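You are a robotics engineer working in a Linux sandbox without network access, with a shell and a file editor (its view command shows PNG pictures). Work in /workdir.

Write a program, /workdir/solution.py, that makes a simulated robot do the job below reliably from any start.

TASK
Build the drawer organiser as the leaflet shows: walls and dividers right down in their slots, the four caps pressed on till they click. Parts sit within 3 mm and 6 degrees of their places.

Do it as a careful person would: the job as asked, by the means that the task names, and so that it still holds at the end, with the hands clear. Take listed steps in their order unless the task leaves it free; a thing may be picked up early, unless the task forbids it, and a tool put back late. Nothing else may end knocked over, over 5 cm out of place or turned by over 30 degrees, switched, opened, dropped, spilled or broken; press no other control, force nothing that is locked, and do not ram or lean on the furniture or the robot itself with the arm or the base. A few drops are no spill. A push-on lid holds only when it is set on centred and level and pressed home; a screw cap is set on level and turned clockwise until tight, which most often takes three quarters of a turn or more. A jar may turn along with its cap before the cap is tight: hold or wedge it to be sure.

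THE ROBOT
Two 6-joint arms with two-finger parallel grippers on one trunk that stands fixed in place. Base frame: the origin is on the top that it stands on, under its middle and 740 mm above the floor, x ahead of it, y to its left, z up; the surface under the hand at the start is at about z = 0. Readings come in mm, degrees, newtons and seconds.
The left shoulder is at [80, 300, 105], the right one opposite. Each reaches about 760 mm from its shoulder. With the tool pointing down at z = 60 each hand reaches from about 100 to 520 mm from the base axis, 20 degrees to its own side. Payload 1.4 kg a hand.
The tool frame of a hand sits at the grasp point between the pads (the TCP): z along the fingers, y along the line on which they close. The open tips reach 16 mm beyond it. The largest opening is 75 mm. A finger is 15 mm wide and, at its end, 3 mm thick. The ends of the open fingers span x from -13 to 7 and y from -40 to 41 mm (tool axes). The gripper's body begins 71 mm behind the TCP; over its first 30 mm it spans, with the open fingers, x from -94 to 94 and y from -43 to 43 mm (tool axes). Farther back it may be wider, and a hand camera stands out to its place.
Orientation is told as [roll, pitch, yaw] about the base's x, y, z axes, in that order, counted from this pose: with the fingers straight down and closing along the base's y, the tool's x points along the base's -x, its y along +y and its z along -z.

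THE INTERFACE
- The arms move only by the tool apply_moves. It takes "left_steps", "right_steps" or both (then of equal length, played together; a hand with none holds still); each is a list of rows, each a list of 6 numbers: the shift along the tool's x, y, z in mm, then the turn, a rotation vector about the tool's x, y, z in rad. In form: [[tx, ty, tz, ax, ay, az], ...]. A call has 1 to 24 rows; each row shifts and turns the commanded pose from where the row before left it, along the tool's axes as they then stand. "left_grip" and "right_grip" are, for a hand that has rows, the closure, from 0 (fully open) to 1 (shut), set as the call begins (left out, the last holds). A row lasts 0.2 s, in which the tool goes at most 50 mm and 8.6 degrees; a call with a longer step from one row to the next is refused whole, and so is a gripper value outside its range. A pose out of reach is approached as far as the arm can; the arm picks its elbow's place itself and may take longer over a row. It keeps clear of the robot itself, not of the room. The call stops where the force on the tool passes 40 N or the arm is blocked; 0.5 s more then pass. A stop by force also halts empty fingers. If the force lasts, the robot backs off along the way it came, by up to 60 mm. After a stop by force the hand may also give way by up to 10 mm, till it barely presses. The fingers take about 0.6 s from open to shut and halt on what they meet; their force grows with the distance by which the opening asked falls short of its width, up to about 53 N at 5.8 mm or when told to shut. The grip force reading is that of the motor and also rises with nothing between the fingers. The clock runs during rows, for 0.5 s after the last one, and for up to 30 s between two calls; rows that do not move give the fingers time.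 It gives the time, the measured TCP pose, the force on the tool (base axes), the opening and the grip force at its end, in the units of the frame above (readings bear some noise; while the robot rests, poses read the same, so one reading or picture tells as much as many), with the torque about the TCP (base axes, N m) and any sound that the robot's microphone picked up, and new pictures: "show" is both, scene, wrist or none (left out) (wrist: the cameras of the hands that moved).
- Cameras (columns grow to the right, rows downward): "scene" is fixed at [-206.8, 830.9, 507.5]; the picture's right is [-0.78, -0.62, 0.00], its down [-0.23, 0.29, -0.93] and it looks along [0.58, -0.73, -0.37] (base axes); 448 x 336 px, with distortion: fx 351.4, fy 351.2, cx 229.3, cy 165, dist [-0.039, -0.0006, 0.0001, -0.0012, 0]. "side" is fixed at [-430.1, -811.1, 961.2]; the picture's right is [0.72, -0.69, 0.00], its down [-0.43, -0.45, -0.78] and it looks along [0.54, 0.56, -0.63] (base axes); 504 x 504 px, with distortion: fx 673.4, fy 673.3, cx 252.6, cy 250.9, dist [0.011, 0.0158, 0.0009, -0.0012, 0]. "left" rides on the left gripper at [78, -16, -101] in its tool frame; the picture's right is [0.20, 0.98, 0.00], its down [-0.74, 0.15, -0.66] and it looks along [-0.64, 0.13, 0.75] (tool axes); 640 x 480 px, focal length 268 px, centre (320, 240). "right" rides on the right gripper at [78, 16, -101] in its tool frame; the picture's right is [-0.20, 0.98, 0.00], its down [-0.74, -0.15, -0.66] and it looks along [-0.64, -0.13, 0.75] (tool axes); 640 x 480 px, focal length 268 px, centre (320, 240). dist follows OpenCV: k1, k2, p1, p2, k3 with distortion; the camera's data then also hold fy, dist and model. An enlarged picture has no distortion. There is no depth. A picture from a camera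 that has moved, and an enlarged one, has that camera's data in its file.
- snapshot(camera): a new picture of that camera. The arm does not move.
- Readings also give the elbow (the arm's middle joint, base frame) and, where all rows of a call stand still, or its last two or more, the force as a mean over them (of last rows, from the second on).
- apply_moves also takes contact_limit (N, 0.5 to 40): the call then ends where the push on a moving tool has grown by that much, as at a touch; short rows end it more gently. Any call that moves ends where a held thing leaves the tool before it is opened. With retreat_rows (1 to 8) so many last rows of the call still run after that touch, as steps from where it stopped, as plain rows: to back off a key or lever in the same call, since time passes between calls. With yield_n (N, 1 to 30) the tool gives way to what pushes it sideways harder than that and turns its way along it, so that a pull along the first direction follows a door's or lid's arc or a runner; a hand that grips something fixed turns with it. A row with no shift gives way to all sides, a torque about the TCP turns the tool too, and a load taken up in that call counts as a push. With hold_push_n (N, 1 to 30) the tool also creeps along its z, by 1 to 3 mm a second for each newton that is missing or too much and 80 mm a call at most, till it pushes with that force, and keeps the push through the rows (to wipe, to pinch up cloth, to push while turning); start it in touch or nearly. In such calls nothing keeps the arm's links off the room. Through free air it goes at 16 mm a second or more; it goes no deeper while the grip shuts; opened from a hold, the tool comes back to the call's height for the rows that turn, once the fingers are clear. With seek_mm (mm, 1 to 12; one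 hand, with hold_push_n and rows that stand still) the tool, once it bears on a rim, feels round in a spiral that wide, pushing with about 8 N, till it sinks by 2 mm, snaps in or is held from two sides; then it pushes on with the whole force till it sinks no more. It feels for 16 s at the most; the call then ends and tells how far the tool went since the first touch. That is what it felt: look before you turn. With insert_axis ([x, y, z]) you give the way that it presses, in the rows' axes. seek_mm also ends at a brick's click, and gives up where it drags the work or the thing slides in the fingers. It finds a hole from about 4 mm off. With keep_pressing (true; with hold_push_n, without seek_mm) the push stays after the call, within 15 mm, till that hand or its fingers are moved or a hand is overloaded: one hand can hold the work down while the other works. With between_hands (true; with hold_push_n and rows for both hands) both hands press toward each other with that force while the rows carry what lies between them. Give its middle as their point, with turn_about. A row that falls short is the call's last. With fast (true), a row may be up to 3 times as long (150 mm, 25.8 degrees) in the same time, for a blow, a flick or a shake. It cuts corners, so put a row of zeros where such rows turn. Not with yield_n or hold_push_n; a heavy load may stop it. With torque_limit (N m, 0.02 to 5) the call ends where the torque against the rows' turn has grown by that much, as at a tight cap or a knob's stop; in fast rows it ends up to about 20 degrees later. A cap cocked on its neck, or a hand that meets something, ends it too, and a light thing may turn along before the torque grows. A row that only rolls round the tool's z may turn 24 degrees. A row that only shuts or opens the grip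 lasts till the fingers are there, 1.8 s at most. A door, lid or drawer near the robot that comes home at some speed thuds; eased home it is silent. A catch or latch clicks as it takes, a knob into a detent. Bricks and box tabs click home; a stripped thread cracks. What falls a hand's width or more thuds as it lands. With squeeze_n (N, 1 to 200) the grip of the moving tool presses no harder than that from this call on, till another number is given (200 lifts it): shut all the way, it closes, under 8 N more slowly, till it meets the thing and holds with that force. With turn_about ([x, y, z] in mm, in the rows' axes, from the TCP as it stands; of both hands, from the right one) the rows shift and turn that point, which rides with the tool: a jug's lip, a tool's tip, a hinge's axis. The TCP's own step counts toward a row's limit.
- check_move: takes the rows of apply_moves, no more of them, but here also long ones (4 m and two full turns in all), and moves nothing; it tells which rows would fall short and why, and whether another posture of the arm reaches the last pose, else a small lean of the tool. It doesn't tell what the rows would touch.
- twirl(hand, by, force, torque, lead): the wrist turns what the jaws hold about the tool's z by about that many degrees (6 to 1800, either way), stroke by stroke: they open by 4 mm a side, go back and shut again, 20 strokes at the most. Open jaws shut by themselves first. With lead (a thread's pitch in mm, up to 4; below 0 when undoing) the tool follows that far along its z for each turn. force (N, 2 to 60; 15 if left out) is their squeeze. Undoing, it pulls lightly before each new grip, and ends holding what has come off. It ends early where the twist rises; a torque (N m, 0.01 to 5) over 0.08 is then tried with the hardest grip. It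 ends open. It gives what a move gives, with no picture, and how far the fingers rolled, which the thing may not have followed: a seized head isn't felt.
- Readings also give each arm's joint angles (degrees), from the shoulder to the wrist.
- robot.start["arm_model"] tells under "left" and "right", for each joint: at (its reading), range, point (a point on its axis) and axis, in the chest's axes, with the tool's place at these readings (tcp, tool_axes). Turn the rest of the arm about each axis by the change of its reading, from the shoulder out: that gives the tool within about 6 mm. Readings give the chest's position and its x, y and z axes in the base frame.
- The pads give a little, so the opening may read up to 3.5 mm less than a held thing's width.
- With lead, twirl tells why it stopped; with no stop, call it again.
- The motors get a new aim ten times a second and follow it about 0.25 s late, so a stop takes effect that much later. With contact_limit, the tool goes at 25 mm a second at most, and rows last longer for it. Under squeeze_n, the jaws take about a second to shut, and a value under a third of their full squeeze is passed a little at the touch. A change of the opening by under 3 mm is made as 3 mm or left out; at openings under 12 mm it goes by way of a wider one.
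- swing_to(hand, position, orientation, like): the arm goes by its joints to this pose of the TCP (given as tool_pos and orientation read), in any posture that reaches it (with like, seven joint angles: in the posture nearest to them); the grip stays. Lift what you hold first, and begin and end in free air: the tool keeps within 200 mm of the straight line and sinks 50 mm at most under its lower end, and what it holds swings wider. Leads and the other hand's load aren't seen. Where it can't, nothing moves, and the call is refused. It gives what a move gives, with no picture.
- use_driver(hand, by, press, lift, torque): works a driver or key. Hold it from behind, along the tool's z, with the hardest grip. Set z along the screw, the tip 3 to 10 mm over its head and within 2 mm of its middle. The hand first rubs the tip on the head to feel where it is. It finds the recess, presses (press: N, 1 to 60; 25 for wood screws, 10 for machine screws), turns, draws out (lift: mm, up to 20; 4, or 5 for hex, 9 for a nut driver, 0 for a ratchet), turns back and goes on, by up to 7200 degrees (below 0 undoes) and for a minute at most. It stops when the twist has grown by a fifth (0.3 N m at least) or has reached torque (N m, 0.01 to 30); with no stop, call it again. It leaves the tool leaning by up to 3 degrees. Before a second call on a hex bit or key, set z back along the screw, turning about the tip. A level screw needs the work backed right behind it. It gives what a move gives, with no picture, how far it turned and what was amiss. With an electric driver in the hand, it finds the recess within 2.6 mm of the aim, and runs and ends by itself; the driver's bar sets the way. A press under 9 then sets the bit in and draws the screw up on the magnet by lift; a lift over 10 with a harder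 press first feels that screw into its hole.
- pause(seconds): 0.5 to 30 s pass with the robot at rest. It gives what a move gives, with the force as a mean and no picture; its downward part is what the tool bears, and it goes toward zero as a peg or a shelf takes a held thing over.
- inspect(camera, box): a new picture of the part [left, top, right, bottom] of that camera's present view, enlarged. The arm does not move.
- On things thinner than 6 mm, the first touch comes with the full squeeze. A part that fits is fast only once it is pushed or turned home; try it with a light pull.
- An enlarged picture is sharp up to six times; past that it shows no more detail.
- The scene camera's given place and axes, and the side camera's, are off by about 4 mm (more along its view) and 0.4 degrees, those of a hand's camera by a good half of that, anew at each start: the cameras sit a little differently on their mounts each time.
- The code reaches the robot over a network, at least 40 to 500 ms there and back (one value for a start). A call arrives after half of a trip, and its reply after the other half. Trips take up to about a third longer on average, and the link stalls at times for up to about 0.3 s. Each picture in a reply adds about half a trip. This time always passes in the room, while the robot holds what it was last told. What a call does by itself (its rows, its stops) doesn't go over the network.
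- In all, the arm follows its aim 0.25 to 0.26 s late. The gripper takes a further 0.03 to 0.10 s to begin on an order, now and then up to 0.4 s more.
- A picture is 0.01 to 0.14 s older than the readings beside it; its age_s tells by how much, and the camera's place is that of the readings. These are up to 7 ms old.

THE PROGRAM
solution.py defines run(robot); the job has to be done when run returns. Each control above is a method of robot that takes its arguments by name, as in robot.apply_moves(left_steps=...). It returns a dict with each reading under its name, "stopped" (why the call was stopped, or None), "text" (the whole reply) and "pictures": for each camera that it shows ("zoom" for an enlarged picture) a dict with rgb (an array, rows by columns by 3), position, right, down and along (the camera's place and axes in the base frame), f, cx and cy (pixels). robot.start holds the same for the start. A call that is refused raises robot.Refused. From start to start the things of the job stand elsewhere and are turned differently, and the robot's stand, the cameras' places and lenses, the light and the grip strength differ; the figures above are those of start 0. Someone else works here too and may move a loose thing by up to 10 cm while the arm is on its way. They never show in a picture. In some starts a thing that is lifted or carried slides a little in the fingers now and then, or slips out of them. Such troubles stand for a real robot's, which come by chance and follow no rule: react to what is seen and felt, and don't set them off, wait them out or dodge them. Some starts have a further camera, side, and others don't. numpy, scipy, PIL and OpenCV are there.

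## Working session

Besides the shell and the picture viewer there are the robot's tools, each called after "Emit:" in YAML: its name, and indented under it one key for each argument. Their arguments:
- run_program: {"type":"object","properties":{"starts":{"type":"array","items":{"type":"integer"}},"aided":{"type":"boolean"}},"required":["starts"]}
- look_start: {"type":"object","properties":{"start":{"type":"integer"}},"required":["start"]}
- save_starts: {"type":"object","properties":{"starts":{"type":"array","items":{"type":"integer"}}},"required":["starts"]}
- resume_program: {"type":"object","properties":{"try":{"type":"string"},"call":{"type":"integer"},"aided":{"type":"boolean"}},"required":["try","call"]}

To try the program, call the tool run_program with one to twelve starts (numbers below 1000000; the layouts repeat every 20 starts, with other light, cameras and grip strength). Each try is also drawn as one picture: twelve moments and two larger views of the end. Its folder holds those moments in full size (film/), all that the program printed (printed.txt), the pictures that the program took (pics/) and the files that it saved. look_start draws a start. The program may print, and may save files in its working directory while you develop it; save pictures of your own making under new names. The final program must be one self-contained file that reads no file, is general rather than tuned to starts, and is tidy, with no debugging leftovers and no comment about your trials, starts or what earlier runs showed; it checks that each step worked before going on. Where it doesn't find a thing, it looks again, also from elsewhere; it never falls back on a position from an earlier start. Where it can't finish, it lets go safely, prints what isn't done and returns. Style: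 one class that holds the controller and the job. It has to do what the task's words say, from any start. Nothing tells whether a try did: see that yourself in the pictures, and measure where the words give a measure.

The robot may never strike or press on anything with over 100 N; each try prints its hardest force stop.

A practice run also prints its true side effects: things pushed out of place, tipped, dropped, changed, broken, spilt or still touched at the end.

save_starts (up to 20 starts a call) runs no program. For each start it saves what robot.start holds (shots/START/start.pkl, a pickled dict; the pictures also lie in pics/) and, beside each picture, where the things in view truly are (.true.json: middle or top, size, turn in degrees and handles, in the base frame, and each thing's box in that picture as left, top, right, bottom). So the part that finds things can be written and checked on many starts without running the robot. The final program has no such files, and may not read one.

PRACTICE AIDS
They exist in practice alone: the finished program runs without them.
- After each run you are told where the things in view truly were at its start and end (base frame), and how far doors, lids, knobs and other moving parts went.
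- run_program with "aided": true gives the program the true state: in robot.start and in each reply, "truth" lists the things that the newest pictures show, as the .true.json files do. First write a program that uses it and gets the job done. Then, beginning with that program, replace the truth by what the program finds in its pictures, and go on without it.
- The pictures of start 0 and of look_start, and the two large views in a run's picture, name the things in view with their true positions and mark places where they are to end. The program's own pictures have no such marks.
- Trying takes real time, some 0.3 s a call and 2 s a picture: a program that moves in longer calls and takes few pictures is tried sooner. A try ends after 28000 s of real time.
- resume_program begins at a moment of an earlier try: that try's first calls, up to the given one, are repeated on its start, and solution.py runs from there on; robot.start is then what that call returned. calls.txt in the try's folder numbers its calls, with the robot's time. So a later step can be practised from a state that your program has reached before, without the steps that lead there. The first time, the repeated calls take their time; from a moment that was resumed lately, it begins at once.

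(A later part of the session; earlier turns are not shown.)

Emit:
run_program:
  starts: [30,31,32,33,34,35,36,37,38,39]
  aided: true

```text
start 30: the program ran to its end; ended at 58 s after 29 calls; force stops 0; side effects: none; picture: runs/008_start30/film.png
truly, at the start (base frame, mm): organiser bottom middle [334.0, -109.0, 6.0], turned -169.0 degrees; corner post middle [369.0, 274.0, 21.0], turned -28.0 degrees; corner post middle [430.0, 31.0, 19.0], turned -79.0 degrees; corner post middle [405.0, 174.0, 41.0], turned -90.0 degrees; corner post middle [382.0, 81.0, 41.0], turned 82.0 degrees; long organiser wall middle [248.0, 205.0, 37.0], turned -90.0 degrees; short organiser wall middle [325.0, -311.0, 37.0], turned 0.0 degrees; long organiser wall middle [294.0, 205.0, 37.0], turned -90.0 degrees; short organiser wall middle [325.0, -359.0, 37.0], turned 0.0 degrees; long divider middle [338.0, 205.0, 37.0], turned -90.0 degrees; cross divider middle [325.0, -407.0, 37.0], turned 0.0 degrees; cross divider middle [326.0, -455.0, 37.0], turned 0.0 degrees; cross divider middle [326.0, -503.0, 37.0], turned 0.0 degrees; post cap middle [524.0, 273.0, 9.0], turned -179.0 degrees; post cap middle [382.0, 235.0, 17.0], turned -31.0 degrees; post cap middle [470.0, 174.0, 19.0], turned -90.0 degrees
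truly, at the end (base frame, mm): organiser bottom middle [334.0, -109.0, 6.0], turned -169.0 degrees; corner post middle [369.0, 274.0, 21.0], turned -28.0 degrees; corner post middle [430.0, 31.0, 19.0], turned -79.0 degrees; corner post middle [405.0, 174.0, 41.0], turned -90.0 degrees; corner post middle [382.0, 81.0, 41.0], turned 82.0 degrees; long organiser wall middle [248.0, 205.0, 37.0], turned -90.0 degrees; short organiser wall middle [325.0, -311.0, 37.0], turned 0.0 degrees; long organiser wall middle [294.0, 205.0, 37.0], turned -90.0 degrees; short organiser wall middle [325.0, -359.0, 37.0], turned 0.0 degrees; long divider middle [338.0, 205.0, 37.0], turned -90.0 degrees; cross divider middle [325.0, -407.0, 37.0], turned 0.0 degrees; cross divider middle [326.0, -455.0, 37.0], turned 0.0 degrees; cross divider middle [326.0, -503.0, 37.0], turned 0.0 degrees; post cap middle [524.0, 273.0, 9.0], turned -179.0 degrees; post cap middle [382.0, 235.0, 17.0], turned -31.0 degrees; post cap middle [470.0, 174.0, 19.0], turned -90.0 degrees

start 31: the program ran to its end; ended at 66 s after 29 calls; force stops 0; side effects: none; picture: runs/008_start31/film.png
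truly, at the start (base frame, mm): organiser bottom middle [322.0, -5.0, 6.0], turned 83.0 degrees; corner post middle [405.0, 398.0, 41.0], turned -90.0 degrees; corner post middle [443.0, 154.0, 32.0], turned -71.0 degrees; corner post middle [369.0, 247.0, 25.0], turned -25.0 degrees; corner post middle [371.0, 191.0, 21.0], turned -22.0 degrees; long organiser wall middle [248.0, 305.0, 37.0], turned -90.0 degrees; short organiser wall middle [349.0, -213.0, 37.0], turned -5.0 degrees; long organiser wall middle [294.0, 305.0, 37.0], turned -90.0 degrees; short organiser wall middle [345.0, -261.0, 37.0], turned -5.0 degrees; long divider middle [338.0, 305.0, 37.0], turned -90.0 degrees; cross divider middle [341.0, -309.0, 37.0], turned -5.0 degrees; cross divider middle [337.0, -357.0, 37.0], turned -5.0 degrees; cross divider middle [333.0, -405.0, 37.0], turned -5.0 degrees; post cap middle [470.0, 398.0, 19.0], turned -90.0 degrees; post cap middle [470.0, 336.0, 19.0], turned -90.0 degrees; post cap middle [497.0, 259.0, 18.0], turned 69.0 degrees
truly, at the end (base frame, mm): organiser bottom middle [322.0, -5.0, 6.0], turned 83.0 degrees; corner post middle [405.0, 398.0, 41.0], turned -90.0 degrees; corner post middle [443.0, 154.0, 32.0], turned -71.0 degrees; corner post middle [369.0, 247.0, 25.0], turned -25.0 degrees; corner post middle [371.0, 191.0, 21.0], turned -22.0 degrees; long organiser wall middle [248.0, 305.0, 37.0], turned -90.0 degrees; short organiser wall middle [349.0, -213.0, 37.0], turned -5.0 degrees; long organiser wall middle [294.0, 305.0, 37.0], turned -90.0 degrees; short organiser wall middle [345.0, -261.0, 37.0], turned -5.0 degrees; long divider middle [338.0, 305.0, 37.0], turned -90.0 degrees; cross divider middle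 [341.0, -309.0, 37.0], turned -5.0 degrees; cross divider middle [337.0, -357.0, 37.0], turned -5.0 degrees; cross divider middle [333.0, -405.0, 37.0], turned -5.0 degrees; post cap middle [470.0, 398.0, 19.0], turned -90.0 degrees; post cap middle [470.0, 336.0, 19.0], turned -90.0 degrees; post cap middle [497.0, 259.0, 18.0], turned 69.0 degrees

start 32: the program ran to its end; ended at 52 s after 29 calls; force stops 0; side effects: none; picture: runs/008_start32/film.png
truly, at the start (base frame, mm): organiser bottom middle [281.0, -25.0, 6.0], turned -173.0 degrees; corner post middle [315.0, 336.0, 41.0], turned -30.0 degrees; corner post middle [379.0, 334.0, 33.0], turned -86.0 degrees; corner post middle [349.0, 274.0, 41.0], turned -87.0 degrees; corner post middle [352.0, 212.0, 41.0], turned -87.0 degrees; long organiser wall middle [191.0, 297.0, 37.0], turned -87.0 degrees; short organiser wall middle [265.0, -203.0, 37.0], turned 1.0 degrees; long organiser wall middle [237.0, 300.0, 37.0], turned -87.0 degrees; short organiser wall middle [266.0, -251.0, 37.0], turned 1.0 degrees; long divider middle [283.0, 302.0, 37.0], turned -87.0 degrees; cross divider middle [267.0, -299.0, 37.0], turned 1.0 degrees; cross divider middle [268.0, -347.0, 37.0], turned 1.0 degrees; cross divider middle [268.0, -395.0, 37.0], turned 1.0 degrees; post cap middle [435.0, 393.0, 18.0], turned 96.0 degrees; post cap middle [411.0, 339.0, 19.0], turned -89.0 degrees; post cap middle [414.0, 278.0, 19.0], turned -87.0 degrees
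truly, at the end (base frame, mm): organiser bottom middle [281.0, -25.0, 6.0], turned -173.0 degrees; corner post middle [315.0, 336.0, 41.0], turned -30.0 degrees; corner post middle [379.0, 334.0, 33.0], turned -86.0 degrees; corner post middle [349.0, 274.0, 41.0], turned -87.0 degrees; corner post middle [352.0, 212.0, 41.0], turned -87.0 degrees; long organiser wall middle [191.0, 297.0, 37.0], turned -87.0 degrees; short organiser wall middle [265.0, -203.0, 37.0], turned 1.0 degrees; long organiser wall middle [237.0, 300.0, 37.0], turned -87.0 degrees; short organiser wall middle [266.0, -251.0, 37.0], turned 1.0 degrees; long divider middle [283.0, 302.0, 37.0], turned -87.0 degrees; cross divider middle [267.0, -299.0, 37.0], turned 1.0 degrees; cross divider middle [268.0, -347.0, 37.0], turned 1.0 degrees; cross divider middle [268.0, -395.0, 37.0], turned 1.0 degrees; post cap middle [435.0, 393.0, 18.0], turned 96.0 degrees; post cap middle [411.0, 339.0, 19.0], turned -89.0 degrees; post cap middle [414.0, 278.0, 19.0], turned -87.0 degrees

start 33: the program ran to its end; ended at 64 s after 29 calls; force stops 0; side effects: none; picture: runs/008_start33/film.png
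truly, at the start (base frame, mm): organiser bottom middle [400.0, 18.0, 6.0], turned 10.0 degrees; corner post middle [361.0, 406.0, 41.0], turned -95.0 degrees; corner post middle [355.0, 344.0, 41.0], turned -95.0 degrees; corner post middle [350.0, 282.0, 41.0], turned -95.0 degrees; corner post middle [368.0, 231.0, 41.0], turned -120.0 degrees; long organiser wall middle [196.0, 327.0, 37.0], turned -95.0 degrees; short organiser wall middle [293.0, -213.0, 37.0], turned 0.0 degrees; long organiser wall middle [242.0, 323.0, 37.0], turned -95.0 degrees; short organiser wall middle [294.0, -261.0, 37.0], turned 0.0 degrees; long divider middle [288.0, 319.0, 37.0], turned -95.0 degrees; cross divider middle [294.0, -309.0, 37.0], turned 0.0 degrees; cross divider middle [294.0, -357.0, 37.0], turned 0.0 degrees; cross divider middle [294.0, -405.0, 37.0], turned 0.0 degrees; post cap middle [401.0, 404.0, 18.0], turned 66.0 degrees; post cap middle [420.0, 338.0, 19.0], turned -95.0 degrees; post cap middle [414.0, 277.0, 19.0], turned -95.0 degrees
truly, at the end (base frame, mm): organiser bottom middle [400.0, 18.0, 6.0], turned 10.0 degrees; corner post middle [361.0, 406.0, 41.0], turned -95.0 degrees; corner post middle [355.0, 344.0, 41.0], turned -95.0 degrees; corner post middle [350.0, 282.0, 41.0], turned -95.0 degrees; corner post middle [368.0, 231.0, 41.0], turned -120.0 degrees; long organiser wall middle [196.0, 327.0, 37.0], turned -95.0 degrees; short organiser wall middle [293.0, -213.0, 37.0], turned 0.0 degrees; long organiser wall middle [242.0, 323.0, 37.0], turned -95.0 degrees; short organiser wall middle [294.0, -261.0, 37.0], turned 0.0 degrees; long divider middle [288.0, 319.0, 37.0], turned -95.0 degrees; cross divider middle [294.0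, -309.0, 37.0], turned 0.0 degrees; cross divider middle [294.0, -357.0, 37.0], turned 0.0 degrees; cross divider middle [294.0, -405.0, 37.0], turned 0.0 degrees; post cap middle [401.0, 404.0, 18.0], turned 66.0 degrees; post cap middle [420.0, 338.0, 19.0], turned -95.0 degrees; post cap middle [414.0, 277.0, 19.0], turned -95.0 degrees

start 34: the program ran to its end; ended at 52 s after 29 calls; force stops 0; side effects: none; picture: runs/008_start34/film.png
truly, at the start (base frame, mm): organiser bottom middle [427.0, -179.0, 6.0], turned 0.0 degrees; corner post middle [405.0, 248.0, 41.0], turned -90.0 degrees; corner post middle [571.0, 19.0, 32.0], turned 106.0 degrees; corner post middle [405.0, 124.0, 41.0], turned -90.0 degrees; corner post middle [369.0, 48.0, 37.0], turned -1.0 degrees; long organiser wall middle [248.0, 155.0, 37.0], turned -90.0 degrees; short organiser wall middle [262.0, -355.0, 37.0], turned 11.0 degrees; long organiser wall middle [294.0, 155.0, 37.0], turned -90.0 degrees; short organiser wall middle [271.0, -402.0, 37.0], turned 11.0 degrees; long divider middle [338.0, 155.0, 37.0], turned -90.0 degrees; cross divider middle [281.0, -449.0, 37.0], turned 11.0 degrees; cross divider middle [290.0, -496.0, 37.0], turned 11.0 degrees; cross divider middle [299.0, -543.0, 37.0], turned 11.0 degrees; post cap middle [470.0, 248.0, 19.0], turned -90.0 degrees; post cap middle [470.0, 186.0, 19.0], turned -90.0 degrees; post cap middle [470.0, 124.0, 19.0], turned -90.0 degrees
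truly, at the end (base frame, mm): organiser bottom middle [427.0, -179.0, 6.0], turned 0.0 degrees; corner post middle [405.0, 248.0, 41.0], turned -90.0 degrees; corner post middle [571.0, 19.0, 32.0], turned 106.0 degrees; corner post middle [405.0, 124.0, 41.0], turned -90.0 degrees; corner post middle [369.0, 48.0, 37.0], turned -1.0 degrees; long organiser wall middle [248.0, 155.0, 37.0], turned -90.0 degrees; short organiser wall middle [262.0, -355.0, 37.0], turned 11.0 degrees; long organiser wall middle [294.0, 155.0, 37.0], turned -90.0 degrees; short organiser wall middle [271.0, -402.0, 37.0], turned 11.0 degrees; long divider middle [338.0, 155.0, 37.0], turned -90.0 degrees; cross divider middle [281.0, -449.0, 37.0], turned 11.0 degrees; cross divider middle [290.0, -496.0, 37.0], turned 11.0 degrees; cross divider middle [299.0, -543.0, 37.0], turned 11.0 degrees; post cap middle [470.0, 248.0, 19.0], turned -90.0 degrees; post cap middle [470.0, 186.0, 19.0], turned -90.0 degrees; post cap middle [470.0, 124.0, 19.0], turned -90.0 degrees

start 35: the program ran to its end; ended at 56 s after 29 calls; force stops 0; side effects: none; picture: runs/008_start35/film.png
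truly, at the start (base frame, mm): organiser bottom middle [326.0, -23.0, 6.0], turned 174.0 degrees; corner post middle [405.0, 348.0, 41.0], turned -90.0 degrees; corner post middle [405.0, 286.0, 41.0], turned -90.0 degrees; corner post middle [381.0, 208.0, 41.0], turned 127.0 degrees; corner post middle [442.0, 137.0, 41.0], turned -105.0 degrees; long organiser wall middle [248.0, 255.0, 37.0], turned -90.0 degrees; short organiser wall middle [356.0, -255.0, 37.0], turned 1.0 degrees; long organiser wall middle [294.0, 255.0, 37.0], turned -90.0 degrees; short organiser wall middle [357.0, -303.0, 37.0], turned 1.0 degrees; long divider middle [340.0, 255.0, 37.0], turned -90.0 degrees; cross divider middle [359.0, -351.0, 37.0], turned 1.0 degrees; cross divider middle [360.0, -399.0, 37.0], turned 1.0 degrees; cross divider middle [361.0, -447.0, 37.0], turned 1.0 degrees; post cap middle [470.0, 348.0, 19.0], turned -90.0 degrees; post cap middle [470.0, 286.0, 19.0], turned -90.0 degrees; post cap middle [493.0, 193.0, 17.0], turned -90.0 degrees
truly, at the end (base frame, mm): organiser bottom middle [326.0, -23.0, 6.0], turned 174.0 degrees; corner post middle [405.0, 348.0, 41.0], turned -90.0 degrees; corner post middle [405.0, 286.0, 41.0], turned -90.0 degrees; corner post middle [381.0, 208.0, 41.0], turned 127.0 degrees; corner post middle [442.0, 137.0, 41.0], turned -105.0 degrees; long organiser wall middle [248.0, 255.0, 37.0], turned -90.0 degrees; short organiser wall middle [356.0, -255.0, 37.0], turned 1.0 degrees; long organiser wall middle [294.0, 255.0, 37.0], turned -90.0 degrees; short organiser wall middle [357.0, -303.0, 37.0], turned 1.0 degrees; long divider middle [340.0, 255.0, 37.0], turned -90.0 degrees; cross divider middle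 [359.0, -351.0, 37.0], turned 1.0 degrees; cross divider middle [360.0, -399.0, 37.0], turned 1.0 degrees; cross divider middle [361.0, -447.0, 37.0], turned 1.0 degrees; post cap middle [470.0, 348.0, 19.0], turned -90.0 degrees; post cap middle [470.0, 286.0, 19.0], turned -90.0 degrees; post cap middle [493.0, 193.0, 17.0], turned -90.0 degrees

start 36: the program ran to its end; ended at 63 s after 29 calls; force stops 0; side effects: none; picture: runs/008_start36/film.png
truly, at the start (base frame, mm): organiser bottom middle [339.0, -3.0, 6.0], turned -84.0 degrees; corner post middle [429.0, 404.0, 41.0], turned 19.0 degrees; corner post middle [405.0, 336.0, 41.0], turned -90.0 degrees; corner post middle [448.0, 140.0, 12.0], turned 46.0 degrees; corner post middle [369.0, 241.0, 21.0], turned 16.0 degrees; long organiser wall middle [248.0, 305.0, 37.0], turned -90.0 degrees; short organiser wall middle [265.0, -206.0, 37.0], turned 7.0 degrees; long organiser wall middle [294.0, 305.0, 37.0], turned -90.0 degrees; short organiser wall middle [270.0, -254.0, 37.0], turned 7.0 degrees; long divider middle [338.0, 305.0, 37.0], turned -90.0 degrees; cross divider middle [276.0, -301.0, 37.0], turned 7.0 degrees; cross divider middle [281.0, -349.0, 37.0], turned 7.0 degrees; cross divider middle [287.0, -397.0, 37.0], turned 7.0 degrees; post cap middle [500.0, 398.0, 18.0], turned -64.0 degrees; post cap middle [503.0, 343.0, 18.0], turned -54.0 degrees; post cap middle [495.0, 203.0, 18.0], turned -116.0 degrees
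truly, at the end (base frame, mm): organiser bottom middle [339.0, -3.0, 6.0], turned -84.0 degrees; corner post middle [429.0, 404.0, 41.0], turned 19.0 degrees; corner post middle [405.0, 336.0, 41.0], turned -90.0 degrees; corner post middle [448.0, 140.0, 12.0], turned 46.0 degrees; corner post middle [369.0, 241.0, 21.0], turned 16.0 degrees; long organiser wall middle [248.0, 305.0, 37.0], turned -90.0 degrees; short organiser wall middle [265.0, -206.0, 37.0], turned 7.0 degrees; long organiser wall middle [294.0, 305.0, 37.0], turned -90.0 degrees; short organiser wall middle [270.0, -254.0, 37.0], turned 7.0 degrees; long divider middle [338.0, 305.0, 37.0], turned -90.0 degrees; cross divider middle [276.0, -301.0, 37.0], turned 7.0 degrees; cross divider middle [281.0, -349.0, 37.0], turned 7.0 degrees; cross divider middle [287.0, -397.0, 37.0], turned 7.0 degrees; post cap middle [500.0, 398.0, 18.0], turned -64.0 degrees; post cap middle [503.0, 343.0, 18.0], turned -54.0 degrees; post cap middle [495.0, 203.0, 18.0], turned -116.0 degrees

start 37: the program ran to its end; ended at 51 s after 29 calls; force stops 0; side effects: none; picture: runs/008_start37/film.png
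truly, at the start (base frame, mm): organiser bottom middle [437.0, 53.0, 6.0], turned 177.0 degrees; corner post middle [466.0, 458.0, 30.0], turned -91.0 degrees; corner post middle [516.0, 203.0, 32.0], turned 68.0 degrees; corner post middle [405.0, 324.0, 41.0], turned -90.0 degrees; corner post middle [371.0, 193.0, 12.0], turned -56.0 degrees; long organiser wall middle [248.0, 355.0, 37.0], turned -90.0 degrees; short organiser wall middle [329.0, -163.0, 37.0], turned 11.0 degrees; long organiser wall middle [294.0, 355.0, 37.0], turned -90.0 degrees; short organiser wall middle [338.0, -211.0, 37.0], turned 11.0 degrees; long divider middle [340.0, 355.0, 37.0], turned -90.0 degrees; cross divider middle [346.0, -258.0, 37.0], turned 11.0 degrees; cross divider middle [355.0, -305.0, 37.0], turned 11.0 degrees; cross divider middle [364.0, -352.0, 37.0], turned 11.0 degrees; post cap middle [378.0, 449.0, 18.0], turned -76.0 degrees; post cap middle [430.0, 395.0, 17.0], turned 106.0 degrees; post cap middle [470.0, 324.0, 19.0], turned -90.0 degrees
truly, at the end (base frame, mm): organiser bottom middle [437.0, 53.0, 6.0], turned 177.0 degrees; corner post middle [466.0, 458.0, 30.0], turned -91.0 degrees; corner post middle [516.0, 203.0, 32.0], turned 68.0 degrees; corner post middle [405.0, 324.0, 41.0], turned -90.0 degrees; corner post middle [371.0, 193.0, 12.0], turned -56.0 degrees; long organiser wall middle [248.0, 355.0, 37.0], turned -90.0 degrees; short organiser wall middle [329.0, -163.0, 37.0], turned 11.0 degrees; long organiser wall middle [294.0, 355.0, 37.0], turned -90.0 degrees; short organiser wall middle [338.0, -211.0, 37.0], turned 11.0 degrees; long divider middle [340.0, 355.0, 37.0], turned -90.0 degrees; cross divider middle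 [346.0, -258.0, 37.0], turned 11.0 degrees; cross divider middle [355.0, -305.0, 37.0], turned 11.0 degrees; cross divider middle [364.0, -352.0, 37.0], turned 11.0 degrees; post cap middle [378.0, 449.0, 18.0], turned -76.0 degrees; post cap middle [430.0, 395.0, 17.0], turned 106.0 degrees; post cap middle [470.0, 324.0, 19.0], turned -90.0 degrees

start 38: the program ran to its end; ended at 64 s after 29 calls; force stops 0; side effects: none; picture: runs/008_start38/film.png
truly, at the start (base frame, mm): organiser bottom middle [443.0, -26.0, 6.0], turned -179.0 degrees; corner post middle [443.0, 407.0, 41.0], turned -141.0 degrees; corner post middle [514.0, 143.0, 32.0], turned 84.0 degrees; corner post middle [452.0, 153.0, 12.0], turned 91.0 degrees; corner post middle [379.0, 217.0, 41.0], turned 92.0 degrees; long organiser wall middle [248.0, 305.0, 37.0], turned -90.0 degrees; short organiser wall middle [361.0, -200.0, 37.0], turned -8.0 degrees; long organiser wall middle [294.0, 305.0, 37.0], turned -90.0 degrees; short organiser wall middle [355.0, -247.0, 37.0], turned -8.0 degrees; long divider middle [340.0, 305.0, 37.0], turned -90.0 degrees; cross divider middle [348.0, -295.0, 37.0], turned -8.0 degrees; cross divider middle [342.0, -342.0, 37.0], turned -8.0 degrees; cross divider middle [335.0, -390.0, 37.0], turned -8.0 degrees; post cap middle [493.0, 408.0, 17.0], turned -2.0 degrees; post cap middle [446.0, 341.0, 17.0], turned 12.0 degrees; post cap middle [521.0, 299.0, 14.0], turned -93.0 degrees
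truly, at the end (base frame, mm): organiser bottom middle [443.0, -26.0, 6.0], turned -179.0 degrees; corner post middle [443.0, 407.0, 41.0], turned -141.0 degrees; corner post middle [514.0, 143.0, 32.0], turned 84.0 degrees; corner post middle [452.0, 153.0, 12.0], turned 91.0 degrees; corner post middle [379.0, 217.0, 41.0], turned 92.0 degrees; long organiser wall middle [248.0, 305.0, 37.0], turned -90.0 degrees; short organiser wall middle [361.0, -200.0, 37.0], turned -8.0 degrees; long organiser wall middle [294.0, 305.0, 37.0], turned -90.0 degrees; short organiser wall middle [355.0, -247.0, 37.0], turned -8.0 degrees; long divider middle [340.0, 305.0, 37.0], turned -90.0 degrees; cross divider middle [348.0, -295.0, 37.0], turned -8.0 degrees; cross divider middle [342.0, -342.0, 37.0], turned -8.0 degrees; cross divider middle [335.0, -390.0, 37.0], turned -8.0 degrees; post cap middle [493.0, 408.0, 17.0], turned -2.0 degrees; post cap middle [446.0, 341.0, 17.0], turned 12.0 degrees; post cap middle [521.0, 299.0, 14.0], turned -93.0 degrees

start 39: the program ran to its end; ended at 52 s after 29 calls; force stops 0; side effects: none; picture: runs/008_start39/film.png
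truly, at the start (base frame, mm): organiser bottom middle [403.0, 51.0, 6.0], turned 170.0 degrees; corner post middle [439.0, 447.0, 33.0], turned 179.0 degrees; corner post middle [593.0, 212.0, 32.0], turned -44.0 degrees; corner post middle [439.0, 241.0, 30.0], turned 51.0 degrees; corner post middle [466.0, 189.0, 12.0], turned -165.0 degrees; long organiser wall middle [248.0, 355.0, 37.0], turned -90.0 degrees; short organiser wall middle [318.0, -149.0, 37.0], turned 5.0 degrees; long organiser wall middle [294.0, 355.0, 37.0], turned -90.0 degrees; short organiser wall middle [322.0, -197.0, 37.0], turned 5.0 degrees; long divider middle [340.0, 355.0, 37.0], turned -90.0 degrees; cross divider middle [326.0, -245.0, 37.0], turned 5.0 degrees; cross divider middle [330.0, -292.0, 37.0], turned 5.0 degrees; cross divider middle [335.0, -340.0, 37.0], turned 5.0 degrees; post cap middle [471.0, 448.0, 19.0], turned -91.0 degrees; post cap middle [470.0, 386.0, 19.0], turned -90.0 degrees; post cap middle [470.0, 324.0, 19.0], turned -90.0 degrees
truly, at the end (base frame, mm): organiser bottom middle [403.0, 51.0, 6.0], turned 170.0 degrees; corner post middle [439.0, 447.0, 33.0], turned 179.0 degrees; corner post middle [593.0, 212.0, 32.0], turned -44.0 degrees; corner post middle [439.0, 241.0, 30.0], turned 51.0 degrees; corner post middle [466.0, 189.0, 12.0], turned -165.0 degrees; long organiser wall middle [248.0, 355.0, 37.0], turned -90.0 degrees; short organiser wall middle [318.0, -149.0, 37.0], turned 5.0 degrees; long organiser wall middle [294.0, 355.0, 37.0], turned -90.0 degrees; short organiser wall middle [322.0, -197.0, 37.0], turned 5.0 degrees; long divider middle [340.0, 355.0, 37.0], turned -90.0 degrees; cross divider middle [326.0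, -245.0, 37.0], turned 5.0 degrees; cross divider middle [330.0, -292.0, 37.0], turned 5.0 degrees; cross divider middle [335.0, -340.0, 37.0], turned 5.0 degrees; post cap middle [471.0, 448.0, 19.0], turned -91.0 degrees; post cap middle [470.0, 386.0, 19.0], turned -90.0 degrees; post cap middle [470.0, 324.0, 19.0], turned -90.0 degrees
```

```bash
cd /workdir; ls dev; ls runs; wc -l dev/*.py
```

```text
base0.py
cal1.pkl
cal1.py
cal2.py
cal3.pkl
cal3.py
cal4.py
kin.py
m.png
m2.png
mont.py
summ.py
t.py
vis.py
002_start1
003_start1
004_start2
005_start13
005_start3
005_start7
006_start5
007_start20
007_start21
007_start22
007_start23
007_start24
007_start25
007_start26
007_start27
007_start28
007_start29
008_start30
008_start31
008_start32
008_start33
008_start34
008_start35
008_start36
008_start37
008_start38
008_start39
   30 dev/base0.py
   21 dev/cal1.py
   41 dev/cal2.py
   19 dev/cal3.py
   50 dev/cal4.py
   67 dev/kin.py
   16 dev/mont.py
    7 dev/summ.py
   16 dev/t.py
  115 dev/vis.py
  382 total
```

```bash
cd /workdir; cat dev/kin.py; cat dev/vis.py
```

```text
import numpy as np, pickle, time
from scipy.spatial.transform import Rotation as Rot
DOWN=np.diag([-1.,1,-1])
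SIDE={'left':1,'right':-1}
def rot(axis,deg):
    return Rot.from_rotvec(np.radians(deg)*np.eye(3)['xyz'.index(axis)]).as_matrix()
def pose(R=np.eye(3),p=(0,0,0)):
    T=np.eye(4); T[:3,:3]=R; T[:3,3]=p; return T
def inv(T): return pose(T[:3,:3].T,-T[:3,:3].T@T[:3,3])
def ori2R(o): return Rot.from_euler('xyz',o,degrees=True).as_matrix()@DOWN
def R2ori(R): return Rot.from_matrix(R@DOWN).as_euler('xyz',degrees=True)
L1,L2,L3,BEND=264.0,252.3,74.0,13.76
TCP=np.array([44.0,0,166.3])
LO=np.array([-140,-88,2,-88,-88,-118.]);HI=np.array([140,118,175,88,88,118.])
def ik(h,T):
    T=np.asarray(T); R=T[...,:3,:3]; W=T[...,:3,3]-R@TCP-[60,300*SIDE[h],105]
    psi=np.arctan2(W[...,1],W[...,0]); c,s=np.cos(psi)[...,None],np.sin(psi)[...,None]
    M=R@DOWN; m0=c*M[...,0,:]+s*M[...,1,:]; m1=c*M[...,1,:]-s*M[...,0,:]; m2=M[...,2,:]
    a6=np.arcsin(np.clip(-m1[...,2],-1,1)); P=np.arctan2(m0[...,2],m2[...,2]); a7=np.arctan2(m1[...,0],m1[...,1])
    r=np.hypot(W[...,0],W[...,1])-20+L3*np.sin(P); z=W[...,2]+L3*np.cos(P)
    k=(r*r+z*z-L1**2-L2**2)/(2*L1*L2); e=np.arccos(np.clip(k,-1,1))
    a2=np.arctan2(r,z)-np.arctan2(L2*np.sin(e),L1+L2*np.cos(e))
    q=np.degrees(np.stack([psi,a2,e,P,a6,a7],-1)); q[...,2]+=BEND; q[...,3]+=180-q[...,1]-q[...,2]
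    m=np.minimum(q-LO,HI-q).min(-1); m=np.minimum(m,np.where(k<1,np.degrees(e)-15,-99))
    return q,m
def chain(h,q):
    T=pose(rot('z',q[0]),[60,300*SIDE[h],105]); out=[T]
    for axis,a,p in (('y',q[1],(20,0,0)),('y',q[2]-BEND,(0,0,L1)),('y',q[3]+BEND-180,(0,0,L2)),('x',q[4],(0,0,-L3)),('z',q[5],(0,0,0))):
        T=T@pose(rot(axis,a),p); out.append(T)
    out.append(T@pose(DOWN,DOWN@TCP)); return out
def fk(h,q): return chain(h,q)[-1]
def campose(c): return pose(np.array([c['right'],c['down'],c['along']]).T,c['position'])
def toolpose(r,h): return pose(ori2R(r[h+'_orientation']),r[h+'_tool_pos'])
class Ex:
    def __init__(s,robot):
        s.r=robot; s.last=robot.start; s.log=[]; s.pics=[]
        s.cam={h:inv(toolpose(s.last,h))@campose(s.last['pictures'][h]) for h in SIDE if h in s.last['pictures']}
    def T(s,h): return toolpose(s.last,h)
    def call(s,name,**k):
        r=getattr(s.r,name)(**k)
        if 'left_tool_pos' in r: s.last=r
        s.log.append((name,k,{a:b for a,b in r.items() if a!='pictures'}))
        for c,p in r['pictures'].items(): s.pics.append(dict(cam=k.get('camera',c),pic=p,read={a:b for a,b in s.last.items() if a!='pictures'},n=len(s.log)))
        return r
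    def show(s,h,tag=''):
        l=s.last
        print(tag,l['time'],l[h+'_tool_pos'],l[h+'_orientation'],'F',l[h+'_force'],'w',l[h+'_grip_width'],l['stopped'])
    def play(s,h,path,**k):
        rows=[]
        for A,B in zip(path,path[1:]):
            D=inv(A)@B; rows.append([float(x) for x in (*D[:3,3],*Rot.from_matrix(D[:3,:3]).as_rotvec())])
        for i in range(0,len(rows),24):
            r=s.call('apply_moves',**{h+'_steps':rows[i:i+24]},**k)
            if r['stopped']: print('STOP',r['stopped']); break
        return r
    def jpath(s,h,T):
        q0=ik(h,s.T(h))[0]; q1=ik(h,T)[0]; n=1
        while True:
            P=[fk(h,q0+(q1-q0)*i/n) for i in range(n+1)]
            if all(np.linalg.norm((inv(a)@b)[:3,3])<45 and Rot.from_matrix((inv(a)@b)[:3,:3]).magnitude()<0.14 for a,b in zip(P,P[1:])): return P
            n+=1
    def line(s,h,T,step=30,**k):
        A=s.T(h); D=inv(A)@T; rv=Rot.from_matrix(D[:3,:3]).as_rotvec()
        n=int(max(1,np.ceil(np.linalg.norm(D[:3,3])/step),np.ceil(np.linalg.norm(rv)/0.13)))
        return s.play(h,[A@pose(Rot.from_rotvec(rv*i/n).as_matrix(),D[:3,3]*i/n) for i in range(n+1)],**k)
    def joint(s,h,T,**k): return s.play(h,s.jpath(h,T),**k)
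    def save(s): pickle.dump((s.log,s.pics),open('log.pkl','wb'))
import cv2, numpy as np
from kin import *
cv2.setNumThreads(1)
def move(T,P): return P@T[:3,:3].T+T[:3,3]
def twist(x,c):
    R=Rot.from_rotvec(x[3:]).as_matrix(); return pose(R,c+x[:3]-R@c)
def ring(pts): return [(pts[i-1],pts[i]) for i in range(len(pts))]
def square(hx,hy,z,c=(0,0)): return [(c[0]+a*hx,c[1]+b*hy,z) for a,b in((1,1),(-1,1),(-1,-1),(1,-1))]
def loft(*loops): return [e for l in loops for e in ring(l)]+[e for a,b in zip(loops,loops[1:]) for e in zip(a,b)]
class Shape:
    def __init__(s,edges,boxes,step):
        P=[];D=[]
        for a,b in np.array(edges,float):
            L=np.linalg.norm(b-a)
            if L<2.5: continue
            n=max(2,int(round(L/step))); t=(np.arange(n)+.75)/(n+.5)
            P.append(a+t[:,None]*(b-a)); D.append(np.tile((b-a)/L,(n,1)))
        s.pts=np.vstack(P); s.dirs=np.vstack(D); s.boxes=np.array(boxes,float); s.edges=np.array(edges,float)
def plate_shape(hole=6.3):
    e=loft(square(135,100,0),square(135,100,12))
    for c in square(123,88,0): e+=ring(square(hole,hole,12,c))*2
    return Shape(e,[[(-135,-100,0),(135,100,12)]],4)
def post_shape(g=3.4,sock=4.3):
    o=[(-12,-12),(12,-12),(12,-g),(6,-g),(6,g),(12,g),(12,12),(g,12),(g,6),(-g,6),(-g,12),(-12,12)]
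    e=loft([(x,y,0) for x,y in o],[(x,y,55) for x,y in o])+ring(square(sock,sock,55))+loft(square(6,6,0),square(6,6,-7),square(4.5,4.5,-9))
    b=[[(-12,-12,0),(12,-g,55)],[(-12,-12,0),(-g,12,55)],[(g,g,0),(12,12,55)],[(-6,-6,-7),(6,6,55)],[(-4.5,-4.5,-9),(4.5,4.5,0)]]
    return Shape(e,b,2.5)
def cap_shape():
    e=loft(square(12,12,0),square(12,12,9))+loft(square(4,4,0),square(4,4,-8))
    return Shape(e,[[(-12,-12,0),(12,12,9)],[(-4,-4,-8),(4,4,1)]],2)
def hidden(eye,P,T,boxes):
    Ti=inv(T); o=move(Ti,eye); d=move(Ti,P)-o; d=1/np.where(np.abs(d)<1e-9,1e-9,d)[:,None]
    a=(boxes[:,0]+.1-o)*d; b=(boxes[:,1]-.1-o)*d
    t0=np.minimum(a,b).max(2); t1=np.maximum(a,b).min(2)
    return ((t0<t1)&(t0<1)&(t1>0)).any(1)
GRIP={'left':[(241,180),(195,228),(105,290),(75,325),(110,400),(110,480),(545,480),(545,385),(515,330),(400,208),(380,225),(375,360),(320,360),(310,385),(220,380),(252,195)]}
GRIP['right']=[(640-x,y) for x,y in GRIP['left']]
class View:
    def __init__(s,pic,T,hand=None):
        s.rgb=pic['rgb']; s.f=pic['f']; s.c=np.array([pic['cx'],pic['cy']])-.5; s.T=T; s.h,s.w=s.rgb.shape[:2]
        s.img=cv2.GaussianBlur(s.rgb.astype(np.float32),(0,0),0.8)
        s.mask=np.ones((s.h,s.w),np.uint8); s.mask[:2]=s.mask[-2:]=s.mask[:,:2]=s.mask[:,-2:]=0
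        if hand: cv2.fillPoly(s.mask,[np.int32((np.array(GRIP[hand])-[320,240])*s.f/268+s.c)],0)
        s._d=None
    def project(s,P):
        C=(P-s.T[:3,3])@s.T[:3,:3]; z=np.maximum(C[...,2:],1); return C[...,:2]/z*s.f+s.c,z[...,0]
    def rays(s,uv):
        d=np.concatenate([(np.asarray(uv,float)-s.c)/s.f,np.ones_like(np.asarray(uv,float)[...,:1])],-1); return d@s.T[:3,:3].T
    def onplane(s,uv,z):
        d=s.rays(uv); return s.T[:3,3]+d*(z-s.T[2,3])/d[...,2:]
    def inside(s,uv):
        i=np.rint(np.clip(uv,0,[s.w-1,s.h-1])).astype(int); return s.mask[i[...,1],i[...,0]]>0
    def dist(s):
        if s._d is None:
            gx=cv2.Sobel(s.img,cv2.CV_32F,1,0)/8; gy=cv2.Sobel(s.img,cv2.CV_32F,0,1)/8
            a,b,c=[cv2.GaussianBlur((u*v).sum(2),(0,0),.7) for u,v in((gx,gx),(gx,gy),(gy,gy))]
            ang=.5*np.arctan2(2*b,a-c); mag=np.sqrt(np.hypot(2*b,a-c))
            ex=cv2.Canny(np.int16(mag*np.cos(ang)*100),np.int16(mag*np.sin(ang)*100),1,1,L2gradient=True)>0
            rel=mag/(s.img.mean(2)+30); thr=max(.02,3*np.median(rel))
            ex&=rel>thr; s.edge=ex; k=ang/np.pi*8
            s._d=np.stack([cv2.distanceTransform(np.uint8(~(ex&(np.abs((k-i+4)%8-4)<1))),cv2.DIST_L2,3) for i in range(8)])
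        return s._d
    def samples(s,parts,others=()):
        P=np.vstack([move(T,sh.pts) for sh,T in parts]); D=np.vstack([sh.dirs@T[:3,:3].T for sh,T in parts])
        uv,z=s.project(P); ok=s.inside(uv)&(z>20); P,D=P[ok],D[ok]
        for sh,T in list(parts)+list(others):
            ok=~hidden(s.T[:3,3],P,T,sh.boxes); P,D=P[ok],D[ok]
        return P,D
    def linear(s,P,D,c):
        uv,z=s.project(P); t=s.project(P+D*.1)[0]-uv; t/=np.linalg.norm(t,axis=1)[:,None]+1e-9; n=np.c_[-t[:,1],t[:,0]]
        x=(uv-s.c)/s.f; R=s.T[:3,:3]
        A=(R.T[None,:2]-x[:,:,None]*R[:,2])*(s.f/z)[:,None,None]
        J=np.concatenate([A,np.cross((P-c)[:,None],A)],2)
        return uv,n,J
    def match(s,uv,n,reach):
        k=np.arange(-reach-2,reach+3); t=np.c_[n[:,1],-n[:,0]]
        g=(uv[:,None,None]+k[None,:,None,None]*n[:,None,None]+np.array([-2,-1,0,1,2])[None,None,:,None]*t[:,None,None]).astype(np.float32)
        v=cv2.remap(s.img,g[...,0].reshape(len(uv),-1),g[...,1].reshape(len(uv),-1),cv2.INTER_LINEAR,borderMode=cv2.BORDER_REPLICATE).reshape(len(uv),len(k),5,3)
        p=v.mean(2); d=(p[:,2:]-p[:,:-2])/2; m=np.linalg.norm(d,axis=2)
        side=np.linalg.norm(v[:,1:-1,4]-v[:,1:-1,0],axis=2)/4
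        a,b,c=m[:,:-2],m[:,1:-1],m[:,2:]
        off=k[2:-2]+np.clip((a-c)/(2*np.minimum(a-2*b+c,-1e-6)),-.5,.5)
        rel=np.maximum(b-1.5*side[:,1:-1],0)/(p[:,2:-2].mean(2)+30)
        w=np.where((b>a)&(b>=c),rel**2/(rel**2+.02**2),0)
        return off,w,d[:,1:-1].sum(2)
def search(view,parts,others,c,L,rng,n=3000,rounds=4):
    P,D=view.samples(parts,others)
    if len(P)<10: return np.eye(4),0
    i=rng.permutation(len(P))[:250]; uv,nn,J=view.linear(P[i],D[i],c); k=np.rint(np.arctan2(nn[:,1],nn[:,0])/np.pi*8).astype(int)%8
    dist=view.dist(); J=J@L; spread=np.sqrt((J**2).sum(2).mean()); X=np.zeros((1,L.shape[1])); sc=1
    for r in range(rounds):
        X=np.vstack([X,np.repeat(X,n//len(X),0)+rng.normal(size=(n//len(X)*len(X),L.shape[1]))*sc])
        u=np.rint(uv+(X@J.reshape(-1,J.shape[2]).T).reshape(len(X),-1,2)).astype(int)
        d=dist[k,np.clip(u[...,1],0,view.h-1),np.clip(u[...,0],0,view.w-1)]
        s=(1/(1+(d/max(1.5,spread*sc*.35))**2)).mean(1)-.004*(X**2).sum(1)
        b=np.argsort(-s)[:20]; X=X[b]; sc*=.45
    return twist(L@X[0],c),s[b[0]]
def refine(views,parts,others,c,L,reaches=(6,4,3,2,2,2)):
    M=np.eye(4); x=np.zeros(L.shape[1]); S=[v.samples(parts,others) for v in views]
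    for reach in reaches:
        H=np.eye(len(x)); g=-x.copy(); good=tot=0; res=[]
        for v,(P,D) in zip(views,S):
            if len(P)<3: continue
            uv,n,J=v.linear(move(M,P),D@M[:3,:3].T,move(M,c)); off,w,sg=v.match(uv,n,reach)
            w=w/(1+(off/(reach*.35))**2); j=w.argmax(1); a=np.arange(len(j)); r=off[a,j]; w=w[a,j]
            A=np.einsum('ni,nij->nj',n,J)@L; good+=(w*(np.abs(r)<1)).sum(); tot+=len(w); res.append((r,w,sg[a,j]))
            w=w/(1+(r/(reach*.35))**2)
            H+=A.T@(A*w[:,None]); g+=A.T@(w*r)
        x=x+np.linalg.solve(H,g); M=twist(L@x,c)
    return M,good/max(tot,1),tot,H,res
def draw(v,parts,others=(),k=1,img=None,col=(0,255,0)):
    if img is None: img=cv2.resize(np.uint8(255*(v.rgb[...,::-1]/255.)**.7),None,fx=k,fy=k,interpolation=cv2.INTER_CUBIC)
    P,D=v.samples(parts,others)
    for u in v.project(P)[0]: cv2.circle(img,tuple(np.int32(((u+.5)*k-.5)*8)),6,col,-1,cv2.LINE_AA,3)
    return img
```

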